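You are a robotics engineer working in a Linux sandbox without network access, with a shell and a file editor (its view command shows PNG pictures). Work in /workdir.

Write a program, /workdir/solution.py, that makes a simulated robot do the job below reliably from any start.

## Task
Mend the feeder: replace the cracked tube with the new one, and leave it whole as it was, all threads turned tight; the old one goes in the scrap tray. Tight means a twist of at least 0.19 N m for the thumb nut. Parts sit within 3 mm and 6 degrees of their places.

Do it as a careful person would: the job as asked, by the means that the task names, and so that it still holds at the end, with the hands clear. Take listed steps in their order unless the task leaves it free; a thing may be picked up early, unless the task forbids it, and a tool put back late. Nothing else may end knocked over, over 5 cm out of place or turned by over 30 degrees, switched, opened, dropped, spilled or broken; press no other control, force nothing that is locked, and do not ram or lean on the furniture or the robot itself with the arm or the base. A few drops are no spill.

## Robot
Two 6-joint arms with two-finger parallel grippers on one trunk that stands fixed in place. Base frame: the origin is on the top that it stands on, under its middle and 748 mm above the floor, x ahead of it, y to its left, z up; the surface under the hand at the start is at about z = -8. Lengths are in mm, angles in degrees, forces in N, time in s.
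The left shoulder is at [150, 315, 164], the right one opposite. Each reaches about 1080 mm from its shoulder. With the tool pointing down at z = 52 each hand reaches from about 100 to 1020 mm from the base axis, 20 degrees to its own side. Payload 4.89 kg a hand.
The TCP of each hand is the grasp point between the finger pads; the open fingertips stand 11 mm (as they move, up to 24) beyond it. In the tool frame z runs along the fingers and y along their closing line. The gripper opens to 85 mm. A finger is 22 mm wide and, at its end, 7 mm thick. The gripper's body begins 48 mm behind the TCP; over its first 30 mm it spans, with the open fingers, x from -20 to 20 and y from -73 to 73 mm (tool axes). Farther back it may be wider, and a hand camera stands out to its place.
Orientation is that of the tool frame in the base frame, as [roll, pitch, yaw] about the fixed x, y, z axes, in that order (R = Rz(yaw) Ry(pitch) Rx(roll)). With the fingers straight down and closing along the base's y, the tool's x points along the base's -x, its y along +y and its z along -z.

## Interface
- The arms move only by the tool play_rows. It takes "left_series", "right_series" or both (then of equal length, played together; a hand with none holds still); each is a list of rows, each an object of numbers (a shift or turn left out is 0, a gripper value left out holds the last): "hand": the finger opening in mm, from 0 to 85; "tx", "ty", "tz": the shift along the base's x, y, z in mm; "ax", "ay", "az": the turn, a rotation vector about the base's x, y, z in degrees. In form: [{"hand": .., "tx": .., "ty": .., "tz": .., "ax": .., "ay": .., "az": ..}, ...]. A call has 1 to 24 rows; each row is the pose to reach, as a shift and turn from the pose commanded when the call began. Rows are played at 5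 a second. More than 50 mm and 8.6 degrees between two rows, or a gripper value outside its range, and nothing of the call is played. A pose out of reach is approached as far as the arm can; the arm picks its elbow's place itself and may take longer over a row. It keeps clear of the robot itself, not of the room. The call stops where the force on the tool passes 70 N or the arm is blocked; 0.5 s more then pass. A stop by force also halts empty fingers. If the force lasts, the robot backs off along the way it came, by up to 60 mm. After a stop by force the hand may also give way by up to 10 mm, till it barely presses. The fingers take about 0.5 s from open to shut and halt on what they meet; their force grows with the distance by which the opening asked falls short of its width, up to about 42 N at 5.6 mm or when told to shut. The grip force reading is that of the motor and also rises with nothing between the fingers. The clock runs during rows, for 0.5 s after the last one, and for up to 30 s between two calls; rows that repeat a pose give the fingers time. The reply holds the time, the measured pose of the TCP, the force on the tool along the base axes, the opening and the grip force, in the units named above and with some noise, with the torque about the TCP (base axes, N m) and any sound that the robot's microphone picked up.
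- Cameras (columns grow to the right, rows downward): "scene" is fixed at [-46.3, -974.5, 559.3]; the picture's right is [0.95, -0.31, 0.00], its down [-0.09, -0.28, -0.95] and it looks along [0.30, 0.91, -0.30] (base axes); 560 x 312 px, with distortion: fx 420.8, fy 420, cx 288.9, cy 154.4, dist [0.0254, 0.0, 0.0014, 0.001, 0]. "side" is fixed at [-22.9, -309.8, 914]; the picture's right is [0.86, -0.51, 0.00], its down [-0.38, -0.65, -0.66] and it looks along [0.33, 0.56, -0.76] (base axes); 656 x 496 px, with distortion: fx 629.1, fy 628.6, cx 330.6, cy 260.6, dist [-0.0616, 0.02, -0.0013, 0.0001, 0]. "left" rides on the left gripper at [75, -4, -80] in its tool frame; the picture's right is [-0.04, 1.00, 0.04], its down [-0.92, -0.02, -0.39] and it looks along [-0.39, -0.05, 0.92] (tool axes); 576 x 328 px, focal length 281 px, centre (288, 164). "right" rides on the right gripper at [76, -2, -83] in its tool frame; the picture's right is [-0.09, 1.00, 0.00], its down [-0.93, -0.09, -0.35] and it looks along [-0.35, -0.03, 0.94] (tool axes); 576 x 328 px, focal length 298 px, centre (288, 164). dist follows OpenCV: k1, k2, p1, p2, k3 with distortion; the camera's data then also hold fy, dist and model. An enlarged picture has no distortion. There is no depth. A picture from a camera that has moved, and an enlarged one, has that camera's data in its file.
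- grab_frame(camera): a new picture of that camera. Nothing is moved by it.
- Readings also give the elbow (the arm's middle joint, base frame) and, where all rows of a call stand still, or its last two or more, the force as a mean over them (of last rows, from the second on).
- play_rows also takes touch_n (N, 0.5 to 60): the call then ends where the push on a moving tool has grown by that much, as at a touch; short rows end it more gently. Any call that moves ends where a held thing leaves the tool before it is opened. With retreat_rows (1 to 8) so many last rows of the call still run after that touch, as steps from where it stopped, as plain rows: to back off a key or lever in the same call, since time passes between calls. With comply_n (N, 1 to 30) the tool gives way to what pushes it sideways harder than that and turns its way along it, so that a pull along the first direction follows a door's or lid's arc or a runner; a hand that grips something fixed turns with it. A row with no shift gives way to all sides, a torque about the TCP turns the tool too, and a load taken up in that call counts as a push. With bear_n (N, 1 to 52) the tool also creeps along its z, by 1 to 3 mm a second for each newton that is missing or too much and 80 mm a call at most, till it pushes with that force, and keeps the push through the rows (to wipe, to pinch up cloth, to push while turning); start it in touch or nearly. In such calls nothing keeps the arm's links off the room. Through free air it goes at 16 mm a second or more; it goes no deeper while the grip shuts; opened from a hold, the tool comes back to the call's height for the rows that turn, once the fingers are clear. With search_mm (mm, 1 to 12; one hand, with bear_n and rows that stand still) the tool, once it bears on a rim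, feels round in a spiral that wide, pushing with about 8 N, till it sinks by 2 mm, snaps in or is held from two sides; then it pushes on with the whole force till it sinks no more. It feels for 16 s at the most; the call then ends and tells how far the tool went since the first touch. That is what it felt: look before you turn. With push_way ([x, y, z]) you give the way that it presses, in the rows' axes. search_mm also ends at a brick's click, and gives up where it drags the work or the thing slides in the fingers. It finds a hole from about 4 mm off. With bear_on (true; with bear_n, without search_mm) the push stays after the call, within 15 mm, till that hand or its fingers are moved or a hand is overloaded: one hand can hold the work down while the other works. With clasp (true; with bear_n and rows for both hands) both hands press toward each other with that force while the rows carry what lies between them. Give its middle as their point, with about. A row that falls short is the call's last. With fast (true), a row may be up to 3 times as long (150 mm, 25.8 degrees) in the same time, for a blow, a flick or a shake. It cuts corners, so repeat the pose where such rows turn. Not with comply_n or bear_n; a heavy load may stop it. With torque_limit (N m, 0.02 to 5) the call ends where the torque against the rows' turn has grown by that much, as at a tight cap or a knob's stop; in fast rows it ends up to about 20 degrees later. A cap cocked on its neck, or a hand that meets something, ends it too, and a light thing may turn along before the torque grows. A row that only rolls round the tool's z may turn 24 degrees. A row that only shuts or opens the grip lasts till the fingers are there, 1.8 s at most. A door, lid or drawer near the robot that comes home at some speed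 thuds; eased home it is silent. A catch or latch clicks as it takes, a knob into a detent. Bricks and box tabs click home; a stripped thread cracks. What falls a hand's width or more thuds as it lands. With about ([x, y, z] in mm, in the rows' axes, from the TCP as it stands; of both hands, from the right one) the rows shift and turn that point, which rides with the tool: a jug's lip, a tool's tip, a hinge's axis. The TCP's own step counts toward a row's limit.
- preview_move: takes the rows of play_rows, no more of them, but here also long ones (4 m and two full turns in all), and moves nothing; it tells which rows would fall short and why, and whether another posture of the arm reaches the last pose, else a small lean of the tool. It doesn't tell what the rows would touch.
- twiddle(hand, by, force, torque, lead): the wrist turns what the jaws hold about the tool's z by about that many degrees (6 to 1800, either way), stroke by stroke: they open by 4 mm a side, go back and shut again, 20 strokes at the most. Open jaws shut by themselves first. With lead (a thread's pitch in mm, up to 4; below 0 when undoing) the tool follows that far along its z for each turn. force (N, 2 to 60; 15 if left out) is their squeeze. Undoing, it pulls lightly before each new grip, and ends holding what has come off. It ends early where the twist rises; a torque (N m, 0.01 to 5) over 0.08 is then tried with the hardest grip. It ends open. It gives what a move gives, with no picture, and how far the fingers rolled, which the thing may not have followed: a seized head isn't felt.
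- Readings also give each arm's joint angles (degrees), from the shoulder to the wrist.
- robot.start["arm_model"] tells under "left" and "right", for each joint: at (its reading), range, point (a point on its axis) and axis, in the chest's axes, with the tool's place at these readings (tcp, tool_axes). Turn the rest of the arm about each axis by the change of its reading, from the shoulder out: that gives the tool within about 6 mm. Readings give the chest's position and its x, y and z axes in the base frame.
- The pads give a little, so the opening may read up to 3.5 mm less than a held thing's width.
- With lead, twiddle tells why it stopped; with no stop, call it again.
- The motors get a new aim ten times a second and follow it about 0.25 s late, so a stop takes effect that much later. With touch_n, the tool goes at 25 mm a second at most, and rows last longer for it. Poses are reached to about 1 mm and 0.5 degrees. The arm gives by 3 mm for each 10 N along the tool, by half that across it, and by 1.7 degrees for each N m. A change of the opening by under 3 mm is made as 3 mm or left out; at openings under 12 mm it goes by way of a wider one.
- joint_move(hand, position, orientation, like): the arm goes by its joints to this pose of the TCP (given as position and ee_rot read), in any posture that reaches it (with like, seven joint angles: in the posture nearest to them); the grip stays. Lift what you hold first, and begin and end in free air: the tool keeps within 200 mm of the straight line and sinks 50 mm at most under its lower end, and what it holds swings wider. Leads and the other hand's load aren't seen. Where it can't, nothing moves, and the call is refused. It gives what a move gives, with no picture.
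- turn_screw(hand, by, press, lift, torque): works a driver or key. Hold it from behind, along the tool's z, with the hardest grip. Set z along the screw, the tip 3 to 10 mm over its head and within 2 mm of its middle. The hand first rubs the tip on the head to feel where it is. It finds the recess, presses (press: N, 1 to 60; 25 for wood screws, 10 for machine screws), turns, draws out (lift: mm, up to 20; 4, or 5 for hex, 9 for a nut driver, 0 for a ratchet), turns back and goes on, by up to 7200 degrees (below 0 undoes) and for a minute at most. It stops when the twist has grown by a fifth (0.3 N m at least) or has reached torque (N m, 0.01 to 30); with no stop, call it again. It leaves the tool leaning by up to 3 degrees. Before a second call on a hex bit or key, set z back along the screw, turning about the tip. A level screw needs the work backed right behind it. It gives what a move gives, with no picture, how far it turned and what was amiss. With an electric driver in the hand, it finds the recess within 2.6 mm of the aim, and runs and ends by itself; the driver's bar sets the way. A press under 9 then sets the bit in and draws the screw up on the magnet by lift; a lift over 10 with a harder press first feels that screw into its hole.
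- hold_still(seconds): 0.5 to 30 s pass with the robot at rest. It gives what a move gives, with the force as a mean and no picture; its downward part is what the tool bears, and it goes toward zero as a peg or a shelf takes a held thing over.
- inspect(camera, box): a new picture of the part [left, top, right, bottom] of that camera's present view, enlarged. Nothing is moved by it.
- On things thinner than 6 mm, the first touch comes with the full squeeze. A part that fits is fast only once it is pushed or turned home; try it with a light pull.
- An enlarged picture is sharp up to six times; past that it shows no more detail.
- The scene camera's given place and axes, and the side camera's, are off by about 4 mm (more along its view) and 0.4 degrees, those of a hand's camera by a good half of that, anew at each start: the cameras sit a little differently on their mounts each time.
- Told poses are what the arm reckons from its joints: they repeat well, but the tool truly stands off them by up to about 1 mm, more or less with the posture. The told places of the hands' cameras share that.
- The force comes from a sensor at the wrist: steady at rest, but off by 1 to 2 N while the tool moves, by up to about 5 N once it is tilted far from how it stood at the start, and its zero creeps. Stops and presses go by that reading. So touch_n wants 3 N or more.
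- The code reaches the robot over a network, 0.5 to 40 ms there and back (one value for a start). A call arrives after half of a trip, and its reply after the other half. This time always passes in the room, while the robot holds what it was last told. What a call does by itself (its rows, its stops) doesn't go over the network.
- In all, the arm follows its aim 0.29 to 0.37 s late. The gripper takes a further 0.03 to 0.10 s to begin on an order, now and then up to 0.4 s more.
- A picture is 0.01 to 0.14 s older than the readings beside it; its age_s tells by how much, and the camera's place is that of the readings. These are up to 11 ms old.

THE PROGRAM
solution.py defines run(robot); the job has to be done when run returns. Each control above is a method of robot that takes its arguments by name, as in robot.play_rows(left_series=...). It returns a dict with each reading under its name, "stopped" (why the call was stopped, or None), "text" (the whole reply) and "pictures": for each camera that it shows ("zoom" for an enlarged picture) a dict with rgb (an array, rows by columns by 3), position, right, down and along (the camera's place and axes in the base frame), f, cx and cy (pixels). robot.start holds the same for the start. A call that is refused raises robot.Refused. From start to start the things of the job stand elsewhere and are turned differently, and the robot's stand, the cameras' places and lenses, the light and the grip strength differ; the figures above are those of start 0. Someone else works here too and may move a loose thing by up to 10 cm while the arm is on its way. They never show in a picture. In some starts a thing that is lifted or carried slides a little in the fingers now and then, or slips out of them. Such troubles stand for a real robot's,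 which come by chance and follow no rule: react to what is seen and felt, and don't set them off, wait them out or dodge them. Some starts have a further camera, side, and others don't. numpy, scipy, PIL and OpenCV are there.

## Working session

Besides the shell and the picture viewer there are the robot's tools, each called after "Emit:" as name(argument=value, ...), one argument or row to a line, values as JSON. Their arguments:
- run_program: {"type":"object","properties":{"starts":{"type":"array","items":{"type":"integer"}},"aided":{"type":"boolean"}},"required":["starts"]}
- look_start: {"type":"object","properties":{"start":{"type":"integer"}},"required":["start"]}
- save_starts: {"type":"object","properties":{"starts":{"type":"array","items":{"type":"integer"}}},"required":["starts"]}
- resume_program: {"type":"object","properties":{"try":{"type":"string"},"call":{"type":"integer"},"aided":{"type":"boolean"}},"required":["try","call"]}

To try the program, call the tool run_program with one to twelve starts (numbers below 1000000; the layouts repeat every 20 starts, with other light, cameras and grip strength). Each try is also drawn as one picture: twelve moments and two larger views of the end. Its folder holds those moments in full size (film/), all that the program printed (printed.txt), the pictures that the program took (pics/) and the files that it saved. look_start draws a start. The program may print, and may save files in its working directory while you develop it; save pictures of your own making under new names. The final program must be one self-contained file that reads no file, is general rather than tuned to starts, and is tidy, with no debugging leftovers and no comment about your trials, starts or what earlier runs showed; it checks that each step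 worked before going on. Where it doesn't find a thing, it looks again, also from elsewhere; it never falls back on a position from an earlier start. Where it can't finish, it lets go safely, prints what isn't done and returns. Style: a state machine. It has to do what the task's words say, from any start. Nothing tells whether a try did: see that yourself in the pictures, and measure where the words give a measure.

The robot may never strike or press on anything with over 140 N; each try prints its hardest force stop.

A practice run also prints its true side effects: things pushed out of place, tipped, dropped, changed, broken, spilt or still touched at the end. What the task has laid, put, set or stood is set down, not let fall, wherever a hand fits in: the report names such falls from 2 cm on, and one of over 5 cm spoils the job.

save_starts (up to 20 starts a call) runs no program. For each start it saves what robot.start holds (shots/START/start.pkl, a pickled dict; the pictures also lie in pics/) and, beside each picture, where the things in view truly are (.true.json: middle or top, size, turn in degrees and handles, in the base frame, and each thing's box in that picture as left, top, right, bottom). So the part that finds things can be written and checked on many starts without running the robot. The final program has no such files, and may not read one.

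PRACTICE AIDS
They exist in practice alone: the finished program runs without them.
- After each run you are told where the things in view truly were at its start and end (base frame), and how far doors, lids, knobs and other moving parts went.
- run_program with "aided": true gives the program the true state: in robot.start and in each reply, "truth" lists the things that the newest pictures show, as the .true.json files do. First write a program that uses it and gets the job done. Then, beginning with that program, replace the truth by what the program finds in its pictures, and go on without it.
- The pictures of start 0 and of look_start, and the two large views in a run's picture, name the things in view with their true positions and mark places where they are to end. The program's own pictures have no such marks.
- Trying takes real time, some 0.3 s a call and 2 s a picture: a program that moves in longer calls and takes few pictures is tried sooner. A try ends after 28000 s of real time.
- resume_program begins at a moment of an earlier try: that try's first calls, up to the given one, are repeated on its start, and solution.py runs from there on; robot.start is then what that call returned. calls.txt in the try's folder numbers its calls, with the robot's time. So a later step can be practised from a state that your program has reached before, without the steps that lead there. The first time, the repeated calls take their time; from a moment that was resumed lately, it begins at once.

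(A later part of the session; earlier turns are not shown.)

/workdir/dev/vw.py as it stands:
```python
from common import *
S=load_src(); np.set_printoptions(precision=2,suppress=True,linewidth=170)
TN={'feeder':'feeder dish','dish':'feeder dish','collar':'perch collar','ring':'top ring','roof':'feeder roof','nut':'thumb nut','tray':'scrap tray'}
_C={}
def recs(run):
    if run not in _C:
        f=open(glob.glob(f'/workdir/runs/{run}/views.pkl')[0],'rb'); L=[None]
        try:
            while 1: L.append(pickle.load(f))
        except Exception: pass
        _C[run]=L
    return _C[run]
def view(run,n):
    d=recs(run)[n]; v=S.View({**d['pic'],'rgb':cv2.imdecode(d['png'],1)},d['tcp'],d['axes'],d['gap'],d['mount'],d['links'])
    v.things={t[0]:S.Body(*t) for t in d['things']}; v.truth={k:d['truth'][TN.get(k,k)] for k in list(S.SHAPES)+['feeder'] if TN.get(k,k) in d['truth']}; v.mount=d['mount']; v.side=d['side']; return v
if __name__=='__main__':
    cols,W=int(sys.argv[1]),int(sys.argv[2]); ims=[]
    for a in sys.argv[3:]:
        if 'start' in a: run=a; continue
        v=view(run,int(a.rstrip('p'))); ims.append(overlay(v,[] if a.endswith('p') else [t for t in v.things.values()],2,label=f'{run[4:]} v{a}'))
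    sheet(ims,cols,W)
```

Emit:
run_program(
  starts=[40,42,44,47,48,45],
  aided=true,
)

```text
start 40: the program ran to its end; ended at 88 s after 74 calls; force stops 0; side effects: feeder nut was turned back after it was tightened; picture: runs/012_start40/film.png
truly, at the start (base frame, mm): feeder dish middle [209.0, 158.0, 77.0], turned -110.0 degrees; new tube middle [308.0, -21.0, 20.0], turned 160.0 degrees; perch collar middle [209.0, 158.0, 69.0], turned -110.0 degrees; short tube middle [209.0, 158.0, 93.0], turned -110.0 degrees; feeder roof middle [209.0, 158.0, 132.0], turned -110.0 degrees; thumb nut middle [209.0, 158.0, 166.0], turned -110.0 degrees; cracked tube middle [209.0, 158.0, 36.0], turned -110.0 degrees; scrap tray top [228.0, 362.0, -4.0], turned -82.0 degrees; bird seed carton middle [477.0, 613.0, 80.0], turned -46.0 degrees; leaflet middle [489.0, 49.0, 122.0], turned -77.0 degrees; scrap tray middle [228.0, 362.0, 6.0], turned -82.0 degrees
truly, at the end (base frame, mm): feeder dish middle [203.0, 154.0, 77.0], turned -100.0 degrees; new tube middle [308.0, -21.0, 20.0], turned 160.0 degrees; perch collar middle [202.0, 154.0, 69.0], turned -99.0 degrees; short tube middle [202.0, 154.0, 93.0], turned -99.0 degrees; feeder roof middle [202.0, 154.0, 133.0], turned -98.0 degrees; thumb nut middle [203.0, 154.0, 166.0], turned -43.0 degrees; cracked tube middle [203.0, 154.0, 36.0], turned -99.0 degrees; scrap tray top [228.0, 362.0, -4.0], turned -82.0 degrees; scrap tray middle [228.0, 362.0, 6.0], turned -82.0 degrees; leaflet middle [489.0, 49.0, 122.0], turned -77.0 degrees
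F52 <-110,-110,z179.5> p0: 32 29 23 18 16<-110,-110,z179.4> p10: 6 3 2 5 3<-110,-110,z180.0> undo 4 10 29 33 29 23 20 15 10 7 6 5 4 3 3 3<-101,-44,z178.9> w-6 w-16 w-17
end 88.0 74 15

start 42: the program ran to its end; ended at 88 s after 74 calls; force stops 0; side effects: feeder nut was turned back after it was tightened; picture: runs/012_start42/film.png
truly, at the start (base frame, mm): feeder dish middle [188.0, 71.0, 83.0], turned -66.0 degrees; new tube middle [95.0, -111.0, 26.0], turned -108.0 degrees; perch collar middle [188.0, 71.0, 75.0], turned -66.0 degrees; short tube middle [188.0, 71.0, 99.0], turned -66.0 degrees; feeder roof middle [188.0, 71.0, 138.0], turned -66.0 degrees; thumb nut middle [188.0, 71.0, 172.0], turned -66.0 degrees; cracked tube middle [188.0, 71.0, 42.0], turned -66.0 degrees; leaflet middle [498.0, -67.0, 130.0], turned -85.0 degrees; bird seed carton middle [509.0, 544.0, 58.0], turned -33.0 degrees
truly, at the end (base frame, mm): feeder dish middle [186.0, 67.0, 83.0], turned -67.0 degrees; new tube middle [95.0, -111.0, 26.0], turned -108.0 degrees; perch collar middle [186.0, 67.0, 75.0], turned -67.0 degrees; short tube middle [186.0, 67.0, 99.0], turned -67.0 degrees; feeder roof middle [186.0, 67.0, 138.0], turned -67.0 degrees; thumb nut middle [186.0, 67.0, 172.0], turned -5.0 degrees; cracked tube middle [186.0, 67.0, 42.0], turned -67.0 degrees; scrap tray top [231.0, 313.0, 2.0], turned -85.0 degrees; scrap tray middle [231.0, 313.0, 12.0], turned -85.0 degrees; leaflet middle [498.0, -67.0, 130.0], turned -85.0 degrees
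F32 <-65,-65,z185.4> p0: 23 20 22 27 39<-66,-66,z185.4> p10: 48 38 26 17 6<-68,-68,z185.6> undo 17 17 15 11 10 7 4 2 4 2 2 3 2 3 2 3<-66,-5,z185.2> w-9 w-17 w-17
end 88.0 74 15

start 44: the program ran to its end; ended at 87 s after 75 calls; force stops 0; side effects: feeder nut was turned back after it was tightened; picture: runs/012_start44/film.png
truly, at the start (base frame, mm): feeder dish middle [233.0, 80.0, 92.0], turned -97.0 degrees; new tube middle [269.0, -98.0, 29.0], turned -154.0 degrees; perch collar middle [233.0, 80.0, 83.0], turned -97.0 degrees; short tube middle [233.0, 80.0, 109.0], turned -97.0 degrees; feeder roof middle [233.0, 80.0, 152.0], turned -97.0 degrees; thumb nut middle [233.0, 80.0, 189.0], turned -97.0 degrees; cracked tube middle [233.0, 80.0, 48.0], turned -97.0 degrees; scrap tray top [362.0, 292.0, 3.0], turned -90.0 degrees; leaflet middle [522.0, -90.0, 131.0], turned -94.0 degrees; bird seed carton middle [697.0, 491.0, 86.0], turned -85.0 degrees
truly, at the end (base frame, mm): feeder dish middle [231.0, 80.0, 92.0], turned -96.0 degrees; new tube middle [269.0, -98.0, 29.0], turned -154.0 degrees; perch collar middle [231.0, 80.0, 83.0], turned -96.0 degrees; short tube middle [231.0, 80.0, 109.0], turned -96.0 degrees; feeder roof middle [231.0, 80.0, 152.0], turned -96.0 degrees; thumb nut middle [231.0, 80.0, 189.0], turned -37.0 degrees; cracked tube middle [231.0, 80.0, 48.0], turned -96.0 degrees; scrap tray top [362.0, 292.0, 3.0], turned -90.0 degrees; scrap tray middle [362.0, 292.0, 13.0], turned -90.0 degrees; leaflet middle [522.0, -90.0, 131.0], turned -94.0 degrees
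F30 <-97,-98,z200.6> p0: 45 43 40 32 32<-98,-98,z200.6> p10: 31 26 21 21 21<-98,-98,z200.3> undo 8 15 14 12 8 8 3 2 3 1 3 1 -0 2 1 -0<-96,-37,z200.3> w-13 w-17 w-20
end 86.5 75 15

start 47: the program ran to its end; ended at 80 s after 70 calls; force stops 0; side effects: feeder nut was turned back after it was tightened; picture: runs/012_start47/film.png
truly, at the start (base frame, mm): feeder dish middle [232.0, -166.0, 81.0], turned -90.0 degrees; new tube middle [18.0, -237.0, 22.0], turned 74.0 degrees; perch collar middle [232.0, -166.0, 72.0], turned -90.0 degrees; short tube middle [232.0, -166.0, 97.0], turned -90.0 degrees; feeder roof middle [232.0, -166.0, 136.0], turned -90.0 degrees; thumb nut middle [232.0, -166.0, 170.0], turned -90.0 degrees; cracked tube middle [232.0, -166.0, 39.0], turned -90.0 degrees; scrap tray top [307.0, 130.0, -2.0], turned -112.0 degrees; leaflet middle [470.0, -133.0, 136.0], turned -110.0 degrees; bird seed carton middle [605.0, 234.0, 78.0], turned -48.0 degrees
truly, at the end (base frame, mm): feeder dish middle [232.0, -172.0, 81.0], turned -85.0 degrees; new tube middle [18.0, -237.0, 22.0], turned 74.0 degrees; perch collar middle [232.0, -172.0, 72.0], turned -85.0 degrees; short tube middle [232.0, -172.0, 97.0], turned -85.0 degrees; feeder roof middle [232.0, -172.0, 136.0], turned -85.0 degrees; thumb nut middle [232.0, -172.0, 170.0], turned -27.0 degrees; cracked tube middle [232.0, -172.0, 39.0], turned -85.0 degrees; scrap tray top [307.0, 130.0, -2.0], turned -112.0 degrees; leaflet middle [470.0, -133.0, 136.0], turned -110.0 degrees; scrap tray middle [307.0, 130.0, 8.0], turned -112.0 degrees
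F37 <-90,-90,z184.0> p0: 39 36 31 30 30<-90,-90,z184.0> p10: 23 23 24 9 2<-91,-91,z184.3> undo 12 6 15 12 10 9 7 6 2 1 1 2 2 1 2 2<-85,-28,z183.9> w-10 w-17 w-17
end 80.0 70 14

start 48: the program ran to its end; ended at 85 s after 71 calls; force stops 0; side effects: feeder nut was turned back after it was tightened; picture: runs/012_start48/film.png
truly, at the start (base frame, mm): feeder dish middle [253.0, 155.0, 87.0], turned -124.0 degrees; new tube middle [208.0, -33.0, 25.0], turned 84.0 degrees; perch collar middle [253.0, 155.0, 78.0], turned -124.0 degrees; short tube middle [253.0, 155.0, 104.0], turned -124.0 degrees; feeder roof middle [253.0, 155.0, 145.0], turned -124.0 degrees; thumb nut middle [253.0, 155.0, 181.0], turned -124.0 degrees; cracked tube middle [253.0, 155.0, 43.0], turned -124.0 degrees; scrap tray top [346.0, 361.0, 0.0], turned -102.0 degrees; leaflet middle [520.0, -46.0, 121.0], turned -108.0 degrees; scrap tray middle [346.0, 361.0, 9.0], turned -102.0 degrees; bird seed carton middle [713.0, 507.0, 88.0], turned -146.0 degrees
truly, at the end (base frame, mm): feeder dish middle [248.0, 153.0, 87.0], turned -121.0 degrees; new tube middle [208.0, -33.0, 25.0], turned 84.0 degrees; perch collar middle [248.0, 153.0, 78.0], turned -121.0 degrees; short tube middle [248.0, 153.0, 104.0], turned -121.0 degrees; feeder roof middle [248.0, 153.0, 145.0], turned -121.0 degrees; thumb nut middle [248.0, 153.0, 181.0], turned -69.0 degrees; cracked tube middle [248.0, 153.0, 43.0], turned -121.0 degrees; scrap tray top [346.0, 361.0, 0.0], turned -102.0 degrees; scrap tray middle [346.0, 361.0, 9.0], turned -102.0 degrees; leaflet middle [520.0, -46.0, 121.0], turned -108.0 degrees
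F31 <-124,-124,z193.8> p0: 30 33 39 45 49<-124,-125,z193.8> p10: 49 43 35 13 9<-126,-126,z194.3> undo 10 11 15 18 15 13 13 9 7 4 4 4 4 3 4 2<-121,-69,z193.7> w-8 w-19 w-20
end 84.6 71 15

start 45: the program ran to its end; ended at 75 s after 68 calls; force stops 0; side effects: feeder nut was turned back after it was tightened; picture: runs/012_start45/film.png
truly, at the start (base frame, mm): feeder dish middle [303.0, -107.0, 86.0], turned -17.0 degrees; new tube middle [273.0, -274.0, 22.0], turned -50.0 degrees; perch collar middle [303.0, -107.0, 76.0], turned -17.0 degrees; short tube middle [303.0, -107.0, 103.0], turned -17.0 degrees; feeder roof middle [303.0, -107.0, 146.0], turned -17.0 degrees; thumb nut middle [303.0, -107.0, 183.0], turned -17.0 degrees; cracked tube middle [303.0, -107.0, 40.0], turned -17.0 degrees; scrap tray top [247.0, 201.0, -5.0], turned -65.0 degrees; leaflet middle [567.0, 29.0, 131.0], turned -80.0 degrees
truly, at the end (base frame, mm): feeder dish middle [306.0, -109.0, 86.0], turned -28.0 degrees; new tube middle [273.0, -274.0, 22.0], turned -50.0 degrees; perch collar middle [306.0, -109.0, 77.0], turned -28.0 degrees; short tube middle [306.0, -109.0, 103.0], turned -28.0 degrees; feeder roof middle [306.0, -109.0, 146.0], turned -27.0 degrees; thumb nut middle [306.0, -109.0, 184.0], turned 34.0 degrees; cracked tube middle [306.0, -109.0, 41.0], turned -28.0 degrees; scrap tray top [247.0, 201.0, -5.0], turned -65.0 degrees; leaflet middle [567.0, 29.0, 131.0], turned -80.0 degrees; scrap tray middle [247.0, 201.0, 5.0], turned -65.0 degrees
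F71 <-17,-18,z195.6> p0: 38 42 42 45 42<-26,-27,z195.6> p10: 56 53 24 25 13<-29,-29,z195.8> undo 30 28 26 20 15 15 11 6 8 6 6 6 2 2 3 5<-29,34,z195.9> w-10 w-20 w-24
end 75.4 68 15
```

```bash
cd /workdir; dev/lg 012_start47 28 56 110 | cut -d' ' -f2,5-; ls runs/012_start40; grep -il "turned back" -r runs --include=*.txt --include=*.json | head
```

```text
r#28 set_gap<grip n2 [232.4 -166.4 184. -134.1 -0.1] g24.4 F[-0.4 -0.3 0.5] M0.01 
r#30 roll<turn_nut n1 [232.4 -166.3 184. -135.4 -0.1] g24.4 F[0.3 -0.4 0.3] M0.39 
r#31 roll<turn_nut n1 [232.4 -166.3 184. -137.4 -0.1] g24.4 F[0.5 -0.2 0.4] M0.36 
r#32 roll<turn_nut n1 [232.5 -166.3 184. -139.4 -0.1] g24.4 F[0.1 0.1 0.3] M0.31 
r#33 roll<turn_nut n1 [232.2 -166.6 184. -141.4 -0.1] g24.4 F[-0.3 0.2 0.8] M0.3 
r#34 roll<turn_nut n1 [232.2 -166.5 184. -143.4 -0.1] g24.0 F[-0.1 0.1 -0.1] M0.3 
r#36 nudge<bear n2 [232.2 -166.5 183.9 -143.6 -0.1] g24.0 F[-2.8 -1.4 10.9] M0.22 
r#37 nudge<bear n2 [232.2 -166.5 183.9 -143.6 -0.2] g24.0 F[-2.8 -1.1 11.1] M0.19 
r#38 nudge<bear n2 [232.2 -166.5 183.9 -143.7 -0.3] g24.0 F[0.7 1.8 10.2] M0.14 
r#39 roll<turn_nut n1 [232.1 -166.8 183.8 -145.3 -0.3] g24.0 F[-2.6 4.9 10.1] M0.23 
r#40 roll<turn_nut n1 [232.1 -166.8 183.8 -145.3 -0.3] g24.0 F[-1.8 5.2 9.9] M0.23 
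r#41 roll<turn_nut n1 [232.2 -167.2 183.8 -145.9 -0.3] g24.0 F[-4.6 8.5 10.5] M0.24 
r#42 roll<turn_nut n1 [233.1 -168. 184.3 -146.7 -0.5] g24.0 F[-3.3 10.4 9.7] M0.09 
r#43 roll<turn_nut n1 [233.7 -168.8 184.3 -147.2 -0.7] g24.0 F[-3.1 10.7 11.] M0.02 
r#45 roll<turn_nut n1 [233.4 -169.1 184.4 -143.9 -0.7] g24.0 F[-4.8 9.9 10.] M-0.12 
r#46 roll<turn_nut n1 [232.1 -171.6 184.6 -139.5 -0.] g24.0 F[-10.5 2.1 12.1] M-0.06 
r#47 roll<turn_nut n1 [231.8 -171.9 184.4 -135.9 0.1] g24.0 F[-10.5 -1.4 12.] M-0.15 
r#48 roll<turn_nut n1 [232. -172.5 184.3 -131.7 0.2] g24.0 F[-10.7 -1.8 12.3] M-0.12 
r#49 roll<turn_nut n1 [232. -172.5 184.2 -127.7 0.2] g24.0 F[-10.6 -5.6 12.8] M-0.1 
r#50 roll<turn_nut n1 [232.2 -172.7 184.3 -123.5 0.2] g24.0 F[-10.7 -4. 13.4] M-0.09 
r#51 roll<turn_nut n1 [232.4 -172.8 184.3 -119.7 0.2] g24.0 F[-10.9 -4. 13.2] M-0.07 
r#52 roll<turn_nut n1 [232.5 -172.8 184.2 -115.4 0.3] g24.0 F[-10.1 -5.5 13.8] M-0.06 
r#53 roll<turn_nut n1 [232.1 -173. 184. -111.4 0.2] g24.0 F[-10.4 -4.4 12.9] M-0.02 
r#54 roll<turn_nut n1 [232.3 -172.9 184.1 -107.6 0.2] g24.0 F[-10.5 -4.5 13.] M-0.01 
r#55 roll<turn_nut n1 [232.4 -173. 184.1 -103.4 0.1] g24.0 F[-10.9 -4.1 13.4] M-0.01 
r#56 roll<turn_nut n1 [232.1 -172.9 184. -99.4 0.1] g24.0 F[-10. -5.4 13.7] M-0.02 
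calls.txt
film
film.png
log.txt
pics
printed.txt
solution.py
views.pkl
```

```bash
cd /workdir && for s in 41 44 46 47 49; do echo == $s; grep -v " r#" runs/011_start$s/log.txt | grep -B3 -A9 -m1 '!!' | sed 's/  */ /g; s/\[ /[/g; s/ \]/]/g; s/ lean 0.0//; s/ tilt 0//; s/\.0\([],]\)/\1/g; s/array//g' | cut -c1-130; done; for s in 40 42 43 44 45 46 47 48 49; do grep -A6 "STATE mount" runs/011_start$s/log.txt | grep -o "sight v[0-9]* [0-9.]*" | awk '{printf "%s ", $3}'; echo; done
```

```text
== 41
STATE lift new tube #170 t295
STATE mount new tube #172 t297
 sight v30 0.07 feeder mid [214.2 57. 76.9] yaw -76 moved [-0.2 0.5 0.] TRUE [214, 56, 77] yaw -78.0
 !! mount Trouble('the feeder is not where it was')
STATE recover new tube #175 t301
STATE lift new tube #175 t301
 plan left new tube (([221.1, 57.5, 237.1, -166.3, 45.]), ([110., 125., -9.]), -166)
STATE put_aside new tube #177 t303
 gauge v31 new tube mid [110.6 125. 89.2] lean 0.3 yaw -76 change(tool) [-0.1 0.2 -0.1] TRUE [109, 125, 90] yaw 60.0
STATE review new tube #184 t315
 sight v32 0.85 feeder mid [214.2 56.3 76.9] yaw -76 moved [-0.2 -0.2 0.] TRUE [214, 56, 77] yaw -78.0
 sight v33 0.86 tray mid [336. 387.4 5.1] yaw -23 moved [-0.8 -0.7 0.] 
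 sight v34 0.89 nut mid [285. -50.6 5.1] yaw -139 moved [-0.1 -0.6 0.] TRUE [285, -50, 6] yaw -68.0
== 44
 seated True roof off [0.9 -0.3 -1.] lean 0.5 rod [232.6 80.1 -1.3] TRUE [234, 80, 152] yaw -97.0
STATE pick nut #270 t441
 sight v59 0.84 nut mid [360. 24.4 14.] yaw -124 moved [-0.5 -0.1 0.] TRUE [361, 24, 14] yaw -30.0
 !! pick Trouble('the fingers did not close on the nut')
STATE recover nut #275 t452
STATE review nut #277 t455
 sight v60 0.87 feeder mid [232.8 80.1 92.] yaw 83 moved [0.2 -0. 0.] TRUE [233, 80, 92] yaw -97.0
 sight v61 0.90 tray mid [360.7 291.7 13.9] yaw -0 moved [0. -2.5 0.] 
 sight v62 0.16 nut mid [371.7 13.9 14.] yaw -124 moved [11.7 -10.5 0.] TRUE [393, 68, 14] yaw -25.0
 sight v63 0.19 nut mid [358.5 30.1 14.] yaw -124 moved [-1.5 5.7 0.] TRUE [393, 68, 14] yaw -25.0
 sight v64 0.96 cracked tube mid [361.3 294.8 33.2] yaw 113 moved [0.5 0.7 0.] TRUE [362, 295, 33] yaw -67.0
 sight v69 0.82 nut mid [392.8 68. 14.] yaw 0 moved [0.7 -4.4 0.] TRUE [393, 68, 14] yaw -25.0
 found nut mid [392.8 68. 14.] yaw 0 1.094 TRUE [393, 68, 14] yaw -25.0
== 46
 gauge v46 new tube mid [304.1 51.1 61.] lean 0.5 yaw 87 change(tool) [-0. 0.2 -0.] TRUE [304, 54, 59] yaw -68.0 tilt 5
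 gauge v47 new tube mid [306.5 50.4 62.8] lean 0.4 yaw 87 change(tool) [-0.1 -0.1 -0.1] TRUE [306, 53, 60] yaw -68.0 tilt 6
 gauge v48 new tube mid [308. 50.9 62.9] lean 0.6 yaw 87 change(tool) [0.1 0.1 0.1] TRUE [308, 53, 60] yaw -68.0 tilt 6
 !! mount Trouble('the new tube does not go down to its seat')
STATE recover new tube #246 t379
STATE lift new tube #246 t379
 plan left new tube (([308.1, 50.2, 259.1, 106.7, 38.4]), ([385. , 150. , -1.8]), 107)
STATE put_aside new tube #248 t384
 gauge v49 new tube mid [385. 149.6 100.5] lean 0.1 yaw 86 change(tool) [-0.1 -0.4 -0.] TRUE [384, 152, 98] yaw -69.0 tilt 6
STATE review new tube #255 t395
 sight v50 0.86 feeder mid [304.8 54. 96.2] yaw 87 moved [-0.2 0.2 0.] TRUE [305, 54, 96] yaw -92.0
 sight v51 0.87 tray mid [349.8 294.4 12.5] yaw -14 moved [-1.6 -1.9 0.] 
 sight v52 0.93 nut mid [184.7 125.2 14.3] yaw -128 moved [-0.4 0.3 0.] TRUE [185, 125, 14] yaw -86.0
== 47
 sight v27 0.84 feeder mid [231.3 -166.1 80.7] yaw 90 moved [-1.2 1.2 0.] TRUE [232, -166, 81] yaw -90.0
STATE pick new tube #156 t272
 sight v28 0.41 new tube mid [18. -234.7 22.3] yaw 0 moved [0.6 -11.9 0.] TRUE [18, -237, 22] yaw 74.0
 !! pick Trouble('the new tube is not where it was')
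STATE recover new tube #158 t274
STATE review new tube #158 t274
 sight v29 0.88 feeder mid [231.8 -166.7 80.7] yaw 90 moved [0.5 -0.6 0.] TRUE [232, -166, 81] yaw -90.0
 sight v30 0.85 tray mid [306.5 131. 7.6] yaw -22 moved [0.2 0.3 0.] 
 sight v31 0.92 new tube mid [12.2 -226.1 22.3] yaw 0 moved [-5.2 -3.3 0.] TRUE [18, -237, 22] yaw 74.0
 sight v32 0.95 nut mid [285.1 -49.1 8.1] yaw -56 moved [-0.2 0.3 0.] TRUE [286, -49, 8] yaw 53.0
 sight v33 0.94 roof mid [160. -24.9 13.7] yaw 90 moved [-0.2 -0.4 0.] TRUE [161, -25, 14] yaw -90.0
 sight v34 0.96 ring mid [109.3 -125. 0.5] yaw 90 moved [-0.7 -0.5 0.] TRUE [110, -125, 1] yaw -91.0
 sight v35 0.83 short tube mid [260.1 0.1 13.8] yaw 90 moved [-0.3 0.1 0.] TRUE [261, 0, 14] yaw -90.0
== 49
STATE lift collar #141 t243
STATE put_aside collar #143 t247
 gauge v24 collar mid [359.7 -299.7 72.6] lean 0.3 yaw 76 change(tool) [0. 0.1 0.] TRUE [360, -303, 73] yaw -103.0
 !! play_shifts Trouble('the part slipped out of the fingers')
 !! put_aside Trouble('the part slipped out of the fingers')
STATE recover collar #148 t255
STATE review collar #148 t255
 sight v25 0.90 feeder mid [271.4 -59.7 77.8] yaw 78 moved [-0.3 -3.8 0.] TRUE [272, -60, 78] yaw -102.0
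 sight v26 0.74 tray mid [349.3 147. 5.8] yaw 9 moved [1.1 -5.6 0.] 
 sight v27 0.83 tray mid [350. 148.2 5.8] yaw 9 moved [1.8 -4.4 0.] 
 sight v28 0.90 new tube mid [191.1 -199.7 20.3] yaw 0 moved [0.9 -7.4 -0.] TRUE [192, -200, 21] yaw 110.0
 sight v29 0.87 nut mid [386.8 4.2 6.3] yaw -87 moved [1.5 4.3 0.] TRUE [387, 4, 7] yaw -56.0
 sight v30 0.91 roof mid [159.7 51.1 11.8] yaw 76 moved [-0.4 0.3 0.] TRUE [161, 51, 13] yaw -102.0
0.76 0.64 0.93 0.75 0.82 0.83 
0.77 0.75 0.83 0.69 0.61 0.79 
0.86 0.89 0.87 0.74 0.52 0.81 
0.77 0.89 0.84 0.73 0.82 0.85 
0.72 0.89 0.87 0.74 0.88 0.78 
0.85 0.82 0.91 0.86 0.76 0.90 0.81 
0.96 0.89 0.90 0.74 0.78 0.84 
0.95 0.89 0.86 0.78 0.89 0.84 0.84 
0.86 0.79 0.86 0.71 0.71 0.83 
```

```bash
cd /workdir && dev/lg 011_start46 168 200 140; grep -h "new tube" runs/011_start47/log.txt | grep "sight\|found" | sed 's/  */ /g' | cut -c1-130; dev/lg 011_start49 145 150 140; cd dev; python3 vw.py 3 520 011_start41 30 011_start47 28 011_start46 33
```

```text
 r#169 t302 l feel<pick n20 [286.6 -103.8 48.7 20. 45.3] g76.5 F[1.4 1.9 -0.2] M-0.13 
 r#170 t304 l set_gap<grip n2 [286.6 -103.7 48.8 20.2 44.9] g54.0 F[1.3 1.3 -0.3] M-0.09 
STATE lift new tube #170 t304
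 r#171 t305 l feel<lift n2 [286.7 -103.8 56.5 20.2 44.9] g54.0 F[1.2 1. -0.6] M-0.08 
 r#172 t306 l lift<<module> n3 [286.7 -103.8 81.3 20.2 44.9] g54.0 F[0.6 0.3 -0.7] M-0.03 
STATE mount new tube #172 t306
 r#173 t308 l travel<carry_over n7 [286.5 -103.6 262.5 20.2 44.9] g54.0 F[1.4 0.9 -0.5] M-0.07 
 r#174 t312 l travel<carry_over n12 [307.1 47.6 263. 106.9 44.9] g54.0 F[0.7 -2.6 -0.1] M-0.02 
 sight v30 0.85 feeder mid [305.2 54.2 96.2] yaw 87 moved [0.1 0.4 0.] TRUE [305, 54, 96] yaw -92.0
 gauge v31 new tube mid [306. 53.9 244.5] lean 0.5 yaw 87 change(tool) [-0.1 -0.9 -0.] TRUE [306, 52, 244] yaw -68.0
 r#177 t316 l feel<mount n20 [307. 47.6 165.2 106.8 44.6] g54.0 F[0.3 -2.8 0.4] M-0.04 
 r#178 t321 l feel<mount n17 [306.5 47.6 81.3 106.8 44.7] g54.0 F[1. -2.5 0.3] M0.04 
 r#179 t322 l mount<<module> n1 [305.7 47.2 81.2 106.8 44.7] g54.0 F[1. -1.9 0.3] M0.05 
 r#180 t323 l feel<mount n7 [305.9 48.5 73.6 106.9 45.] g54.0 F[0.5 -1.6 -0.7] M-0.03 STOP 6: the force 
 gauge v32 new tube mid [305.2 55. 55.] lean 0.1 yaw 87 change(tool) [0.1 -0.2 0.1] TRUE [305, 53, 55] yaw -68.0
 r#182 t324 l mount<<module> n1 [305.5 47.3 79.7 106.8 44.7] g54.0 F[1.2 -2.6 -1.2] M0.03 
 r#183 t325 l mount<<module> n1 [307.7 46.1 79.6 106.8 44.7] g54.0 F[0.8 -2.4 -1.] M0.01 
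 r#184 t326 l feel<mount n6 [307.2 46.1 75.2 106.8 45.4] g54.0 F[0.5 -0.1 0.6] M0.03 STOP 4: the force 
 gauge v33 new tube mid [306.1 52.5 56.5] lean 0.5 yaw 87 change(tool) [0.1 0.4 0.1] TRUE [306, 51, 56] yaw -68.0
 r#186 t328 l mount<<module> n1 [307.5 45.6 81.9 106.8 44.7] g54.0 F[1.4 -2.6 0.1] M0.05 
 r#187 t328 l mount<<module> n1 [307.3 47.8 82.1 106.8 44.4] g54.0 F[0.8 -3.4 0.2] M-0.03 
 r#188 t330 l feel<mount n7 [307.1 48.5 74.4 106.8 44.4] g54.0 F[0.2 -2.2 -0.1] M-0.05 STOP 6: the force 
 gauge v34 new tube mid [306. 54.5 55.1] lean 0.6 yaw 87 change(tool) [0.4 0. 0.2] TRUE [306, 53, 56] yaw -68.0 tilt 1
 r#190 t331 l mount<<module> n1 [307.3 48.2 80.4 106.8 44.4] g54.0 F[0.8 -2.3 -0.3] M0.0 
 r#191 t332 l mount<<module> n1 [305.8 48.8 80.4 106.9 44.7] g54.0 F[0.1 -3. -0.4] M-0.07 
 r#192 t334 l feel<mount n6 [306.3 48.3 68.4 106.9 44.9] g54.0 F[0.2 -2.1 1.7] M-0.02 STOP 6: the force 
 gauge v35 new tube mid [305.6 50. 51.8] lean 5.6 yaw 87 change(tool) [1.3 1. -5.] TRUE [305, 53, 50] yaw -68.0
 r#194 t335 l mount<<module> n1 [305.8 48.5 74.5 106.9 45.] g54.0 F[1.1 -2. -0.7] M0.04 
 r#195 t336 l mount<<module> n1 [303.4 53.6 75.4 106.8 39.4] g54.0 F[1.9 -0.2 1.3] M0.02 
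 r#196 t337 l feel<mount n5 [303.9 53.6 71.1 106.8 39.3] g54.0 F[1.7 -1.9 0.7] M-0.04 STOP 4: the force 
 gauge v36 new tube mid [303.8 53.8 54.5] lean 0.1 yaw 87 change(tool) [-0.1 -0.1 -0.] TRUE [303, 56, 52] yaw -68.0 tilt 6
 r#198 t338 l mount<<module> n1 [302.4 53.1 76.9 106.9 39.2] g54.0 F[0.3 -2.6 -1.1] M-0.06 
 r#199 t339 l mount<<module> n1 [303.3 52.8 77. 106.8 39.3] g54.0 F[0.5 -2.7 -0.7] M-0.03 
 r#200 t341 l feel<mount n6 [304.1 53.4 71.1 106.8 39.4] g54.0 F[1.2 -1.1 1.2] M-0.07 STOP 5: the force 
 gauge v37 new tube mid [304. 53.6 54.4] lean 0.1 yaw 87 change(tool) [0.1 -0. 0.] TRUE [304, 56, 52] yaw -68.0 tilt 6
 sight v9 0.81 new tube mid [ 17.4 -222.8 27.4] lean 0.0 yaw 0 moved [-2.6 13.2 0. ] TRUE [18.0, -237.0, 22.0] yaw 74.0 tilt 0
 found new tube mid [ 17.4 -222.8 27.4] lean 0.0 yaw 0 1.013 TRUE [18.0, -237.0, 22.0] yaw 74.0 tilt 0
 sight v28 0.41 new tube mid [ 18. -234.7 22.3] lean 0.0 yaw 0 moved [ 0.6 -11.9 0. ] TRUE [18.0, -237.0, 22.0] yaw 74.0 tilt 0
 sight v31 0.92 new tube mid [ 12.2 -226.1 22.3] lean 0.0 yaw 0 moved [-5.2 -3.3 0. ] TRUE [18.0, -237.0, 22.0] yaw 74.0 tilt 0
 sight v39 0.72 new tube mid [ 17.8 -237.5 22.3] lean 0.0 yaw 0 moved [ 5.6 -11.4 0. ] TRUE [18.0, -237.0, 22.0] yaw 74.0 tilt 0
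 sight v41 0.70 new tube mid [ 19.5 -237.1 22.3] lean 0.0 yaw 0 moved [1.7 0.4 0. ] TRUE [18.0, -237.0, 22.0] yaw 74.0 tilt 0
 r#145 t251 r travel<carry_over n11 [360.6 -305.8 87.8 96.5 44.8] g50.8 F[1.7 1.7 1.8] M0.15 
 gauge v24 collar mid [359.7 -299.7 72.6] lean 0.3 yaw 76 change(tool) [0. 0.1 0.] TRUE [360, -303, 73] yaw -103.0
 r#147 t252 r set_down<put_aside n1 [360.6 -305.7 87.4 96.4 45.3] g50.8 F[1.6 1.9 1.7] M0.14 
 !! play_shifts Trouble('the part slipped out of the fingers')
 !! put_aside Trouble('the part slipped out of the fingers')
STATE recover collar #148 t255
STATE review collar #148 t255
 r#149 t258 r travel<withdraw n16 [308.8 -230.3 670.3 -0.2 -14.5] g85.1 F[0.3 -0.2 0.8] M0.01 
 r#150 t261 l man_lookouts<review n7 [309.8 230.3 669.6 -0.1 -18.4] g85.1 F[-0.6 0.2 -0.6] M0.0 
 sight v25 0.90 feeder mid [271.4 -59.7 77.8] yaw 78 moved [-0.3 -3.8 0.] TRUE [272, -60, 78] yaw -102.0
 sight v26 0.74 tray mid [349.3 147. 5.8] yaw 9 moved [1.1 -5.6 0.] 
 sight v27 0.83 tray mid [350. 148.2 5.8] yaw 9 moved [1.8 -4.4 0.] 
 sight v28 0.90 new tube mid [191.1 -199.7 20.3] yaw 0 moved [0.9 -7.4 -0.] TRUE [192, -200, 21] yaw 110.0
 sight v29 0.87 nut mid [386.8 4.2 6.3] yaw -87 moved [1.5 4.3 0.] TRUE [387, 4, 7] yaw -56.0
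 sight v30 0.91 roof mid [159.7 51.1 11.8] yaw 76 moved [-0.4 0.3 0.] TRUE [161, 51, 13] yaw -102.0
 sight v31 0.94 ring mid [385.6 -124.2 -1.2] yaw 76 moved [0.3 0.6 0.] TRUE [386, -125, 0] yaw -102.0
 sight v32 0.95 short tube mid [284.7 -200.5 11.9] yaw 76 moved [-0.8 0. 0.] TRUE [285, -200, 13] yaw -99.0
 sight v37 0.88 collar mid [359.9 -304.8 2.2] yaw -87 moved [-0.1 -1.3 0.] TRUE [360, -305, 3] yaw -88.0
 found collar mid [359.9 -304.8 2.2] yaw -87 1.004 TRUE [360, -305, 3] yaw -88.0
```

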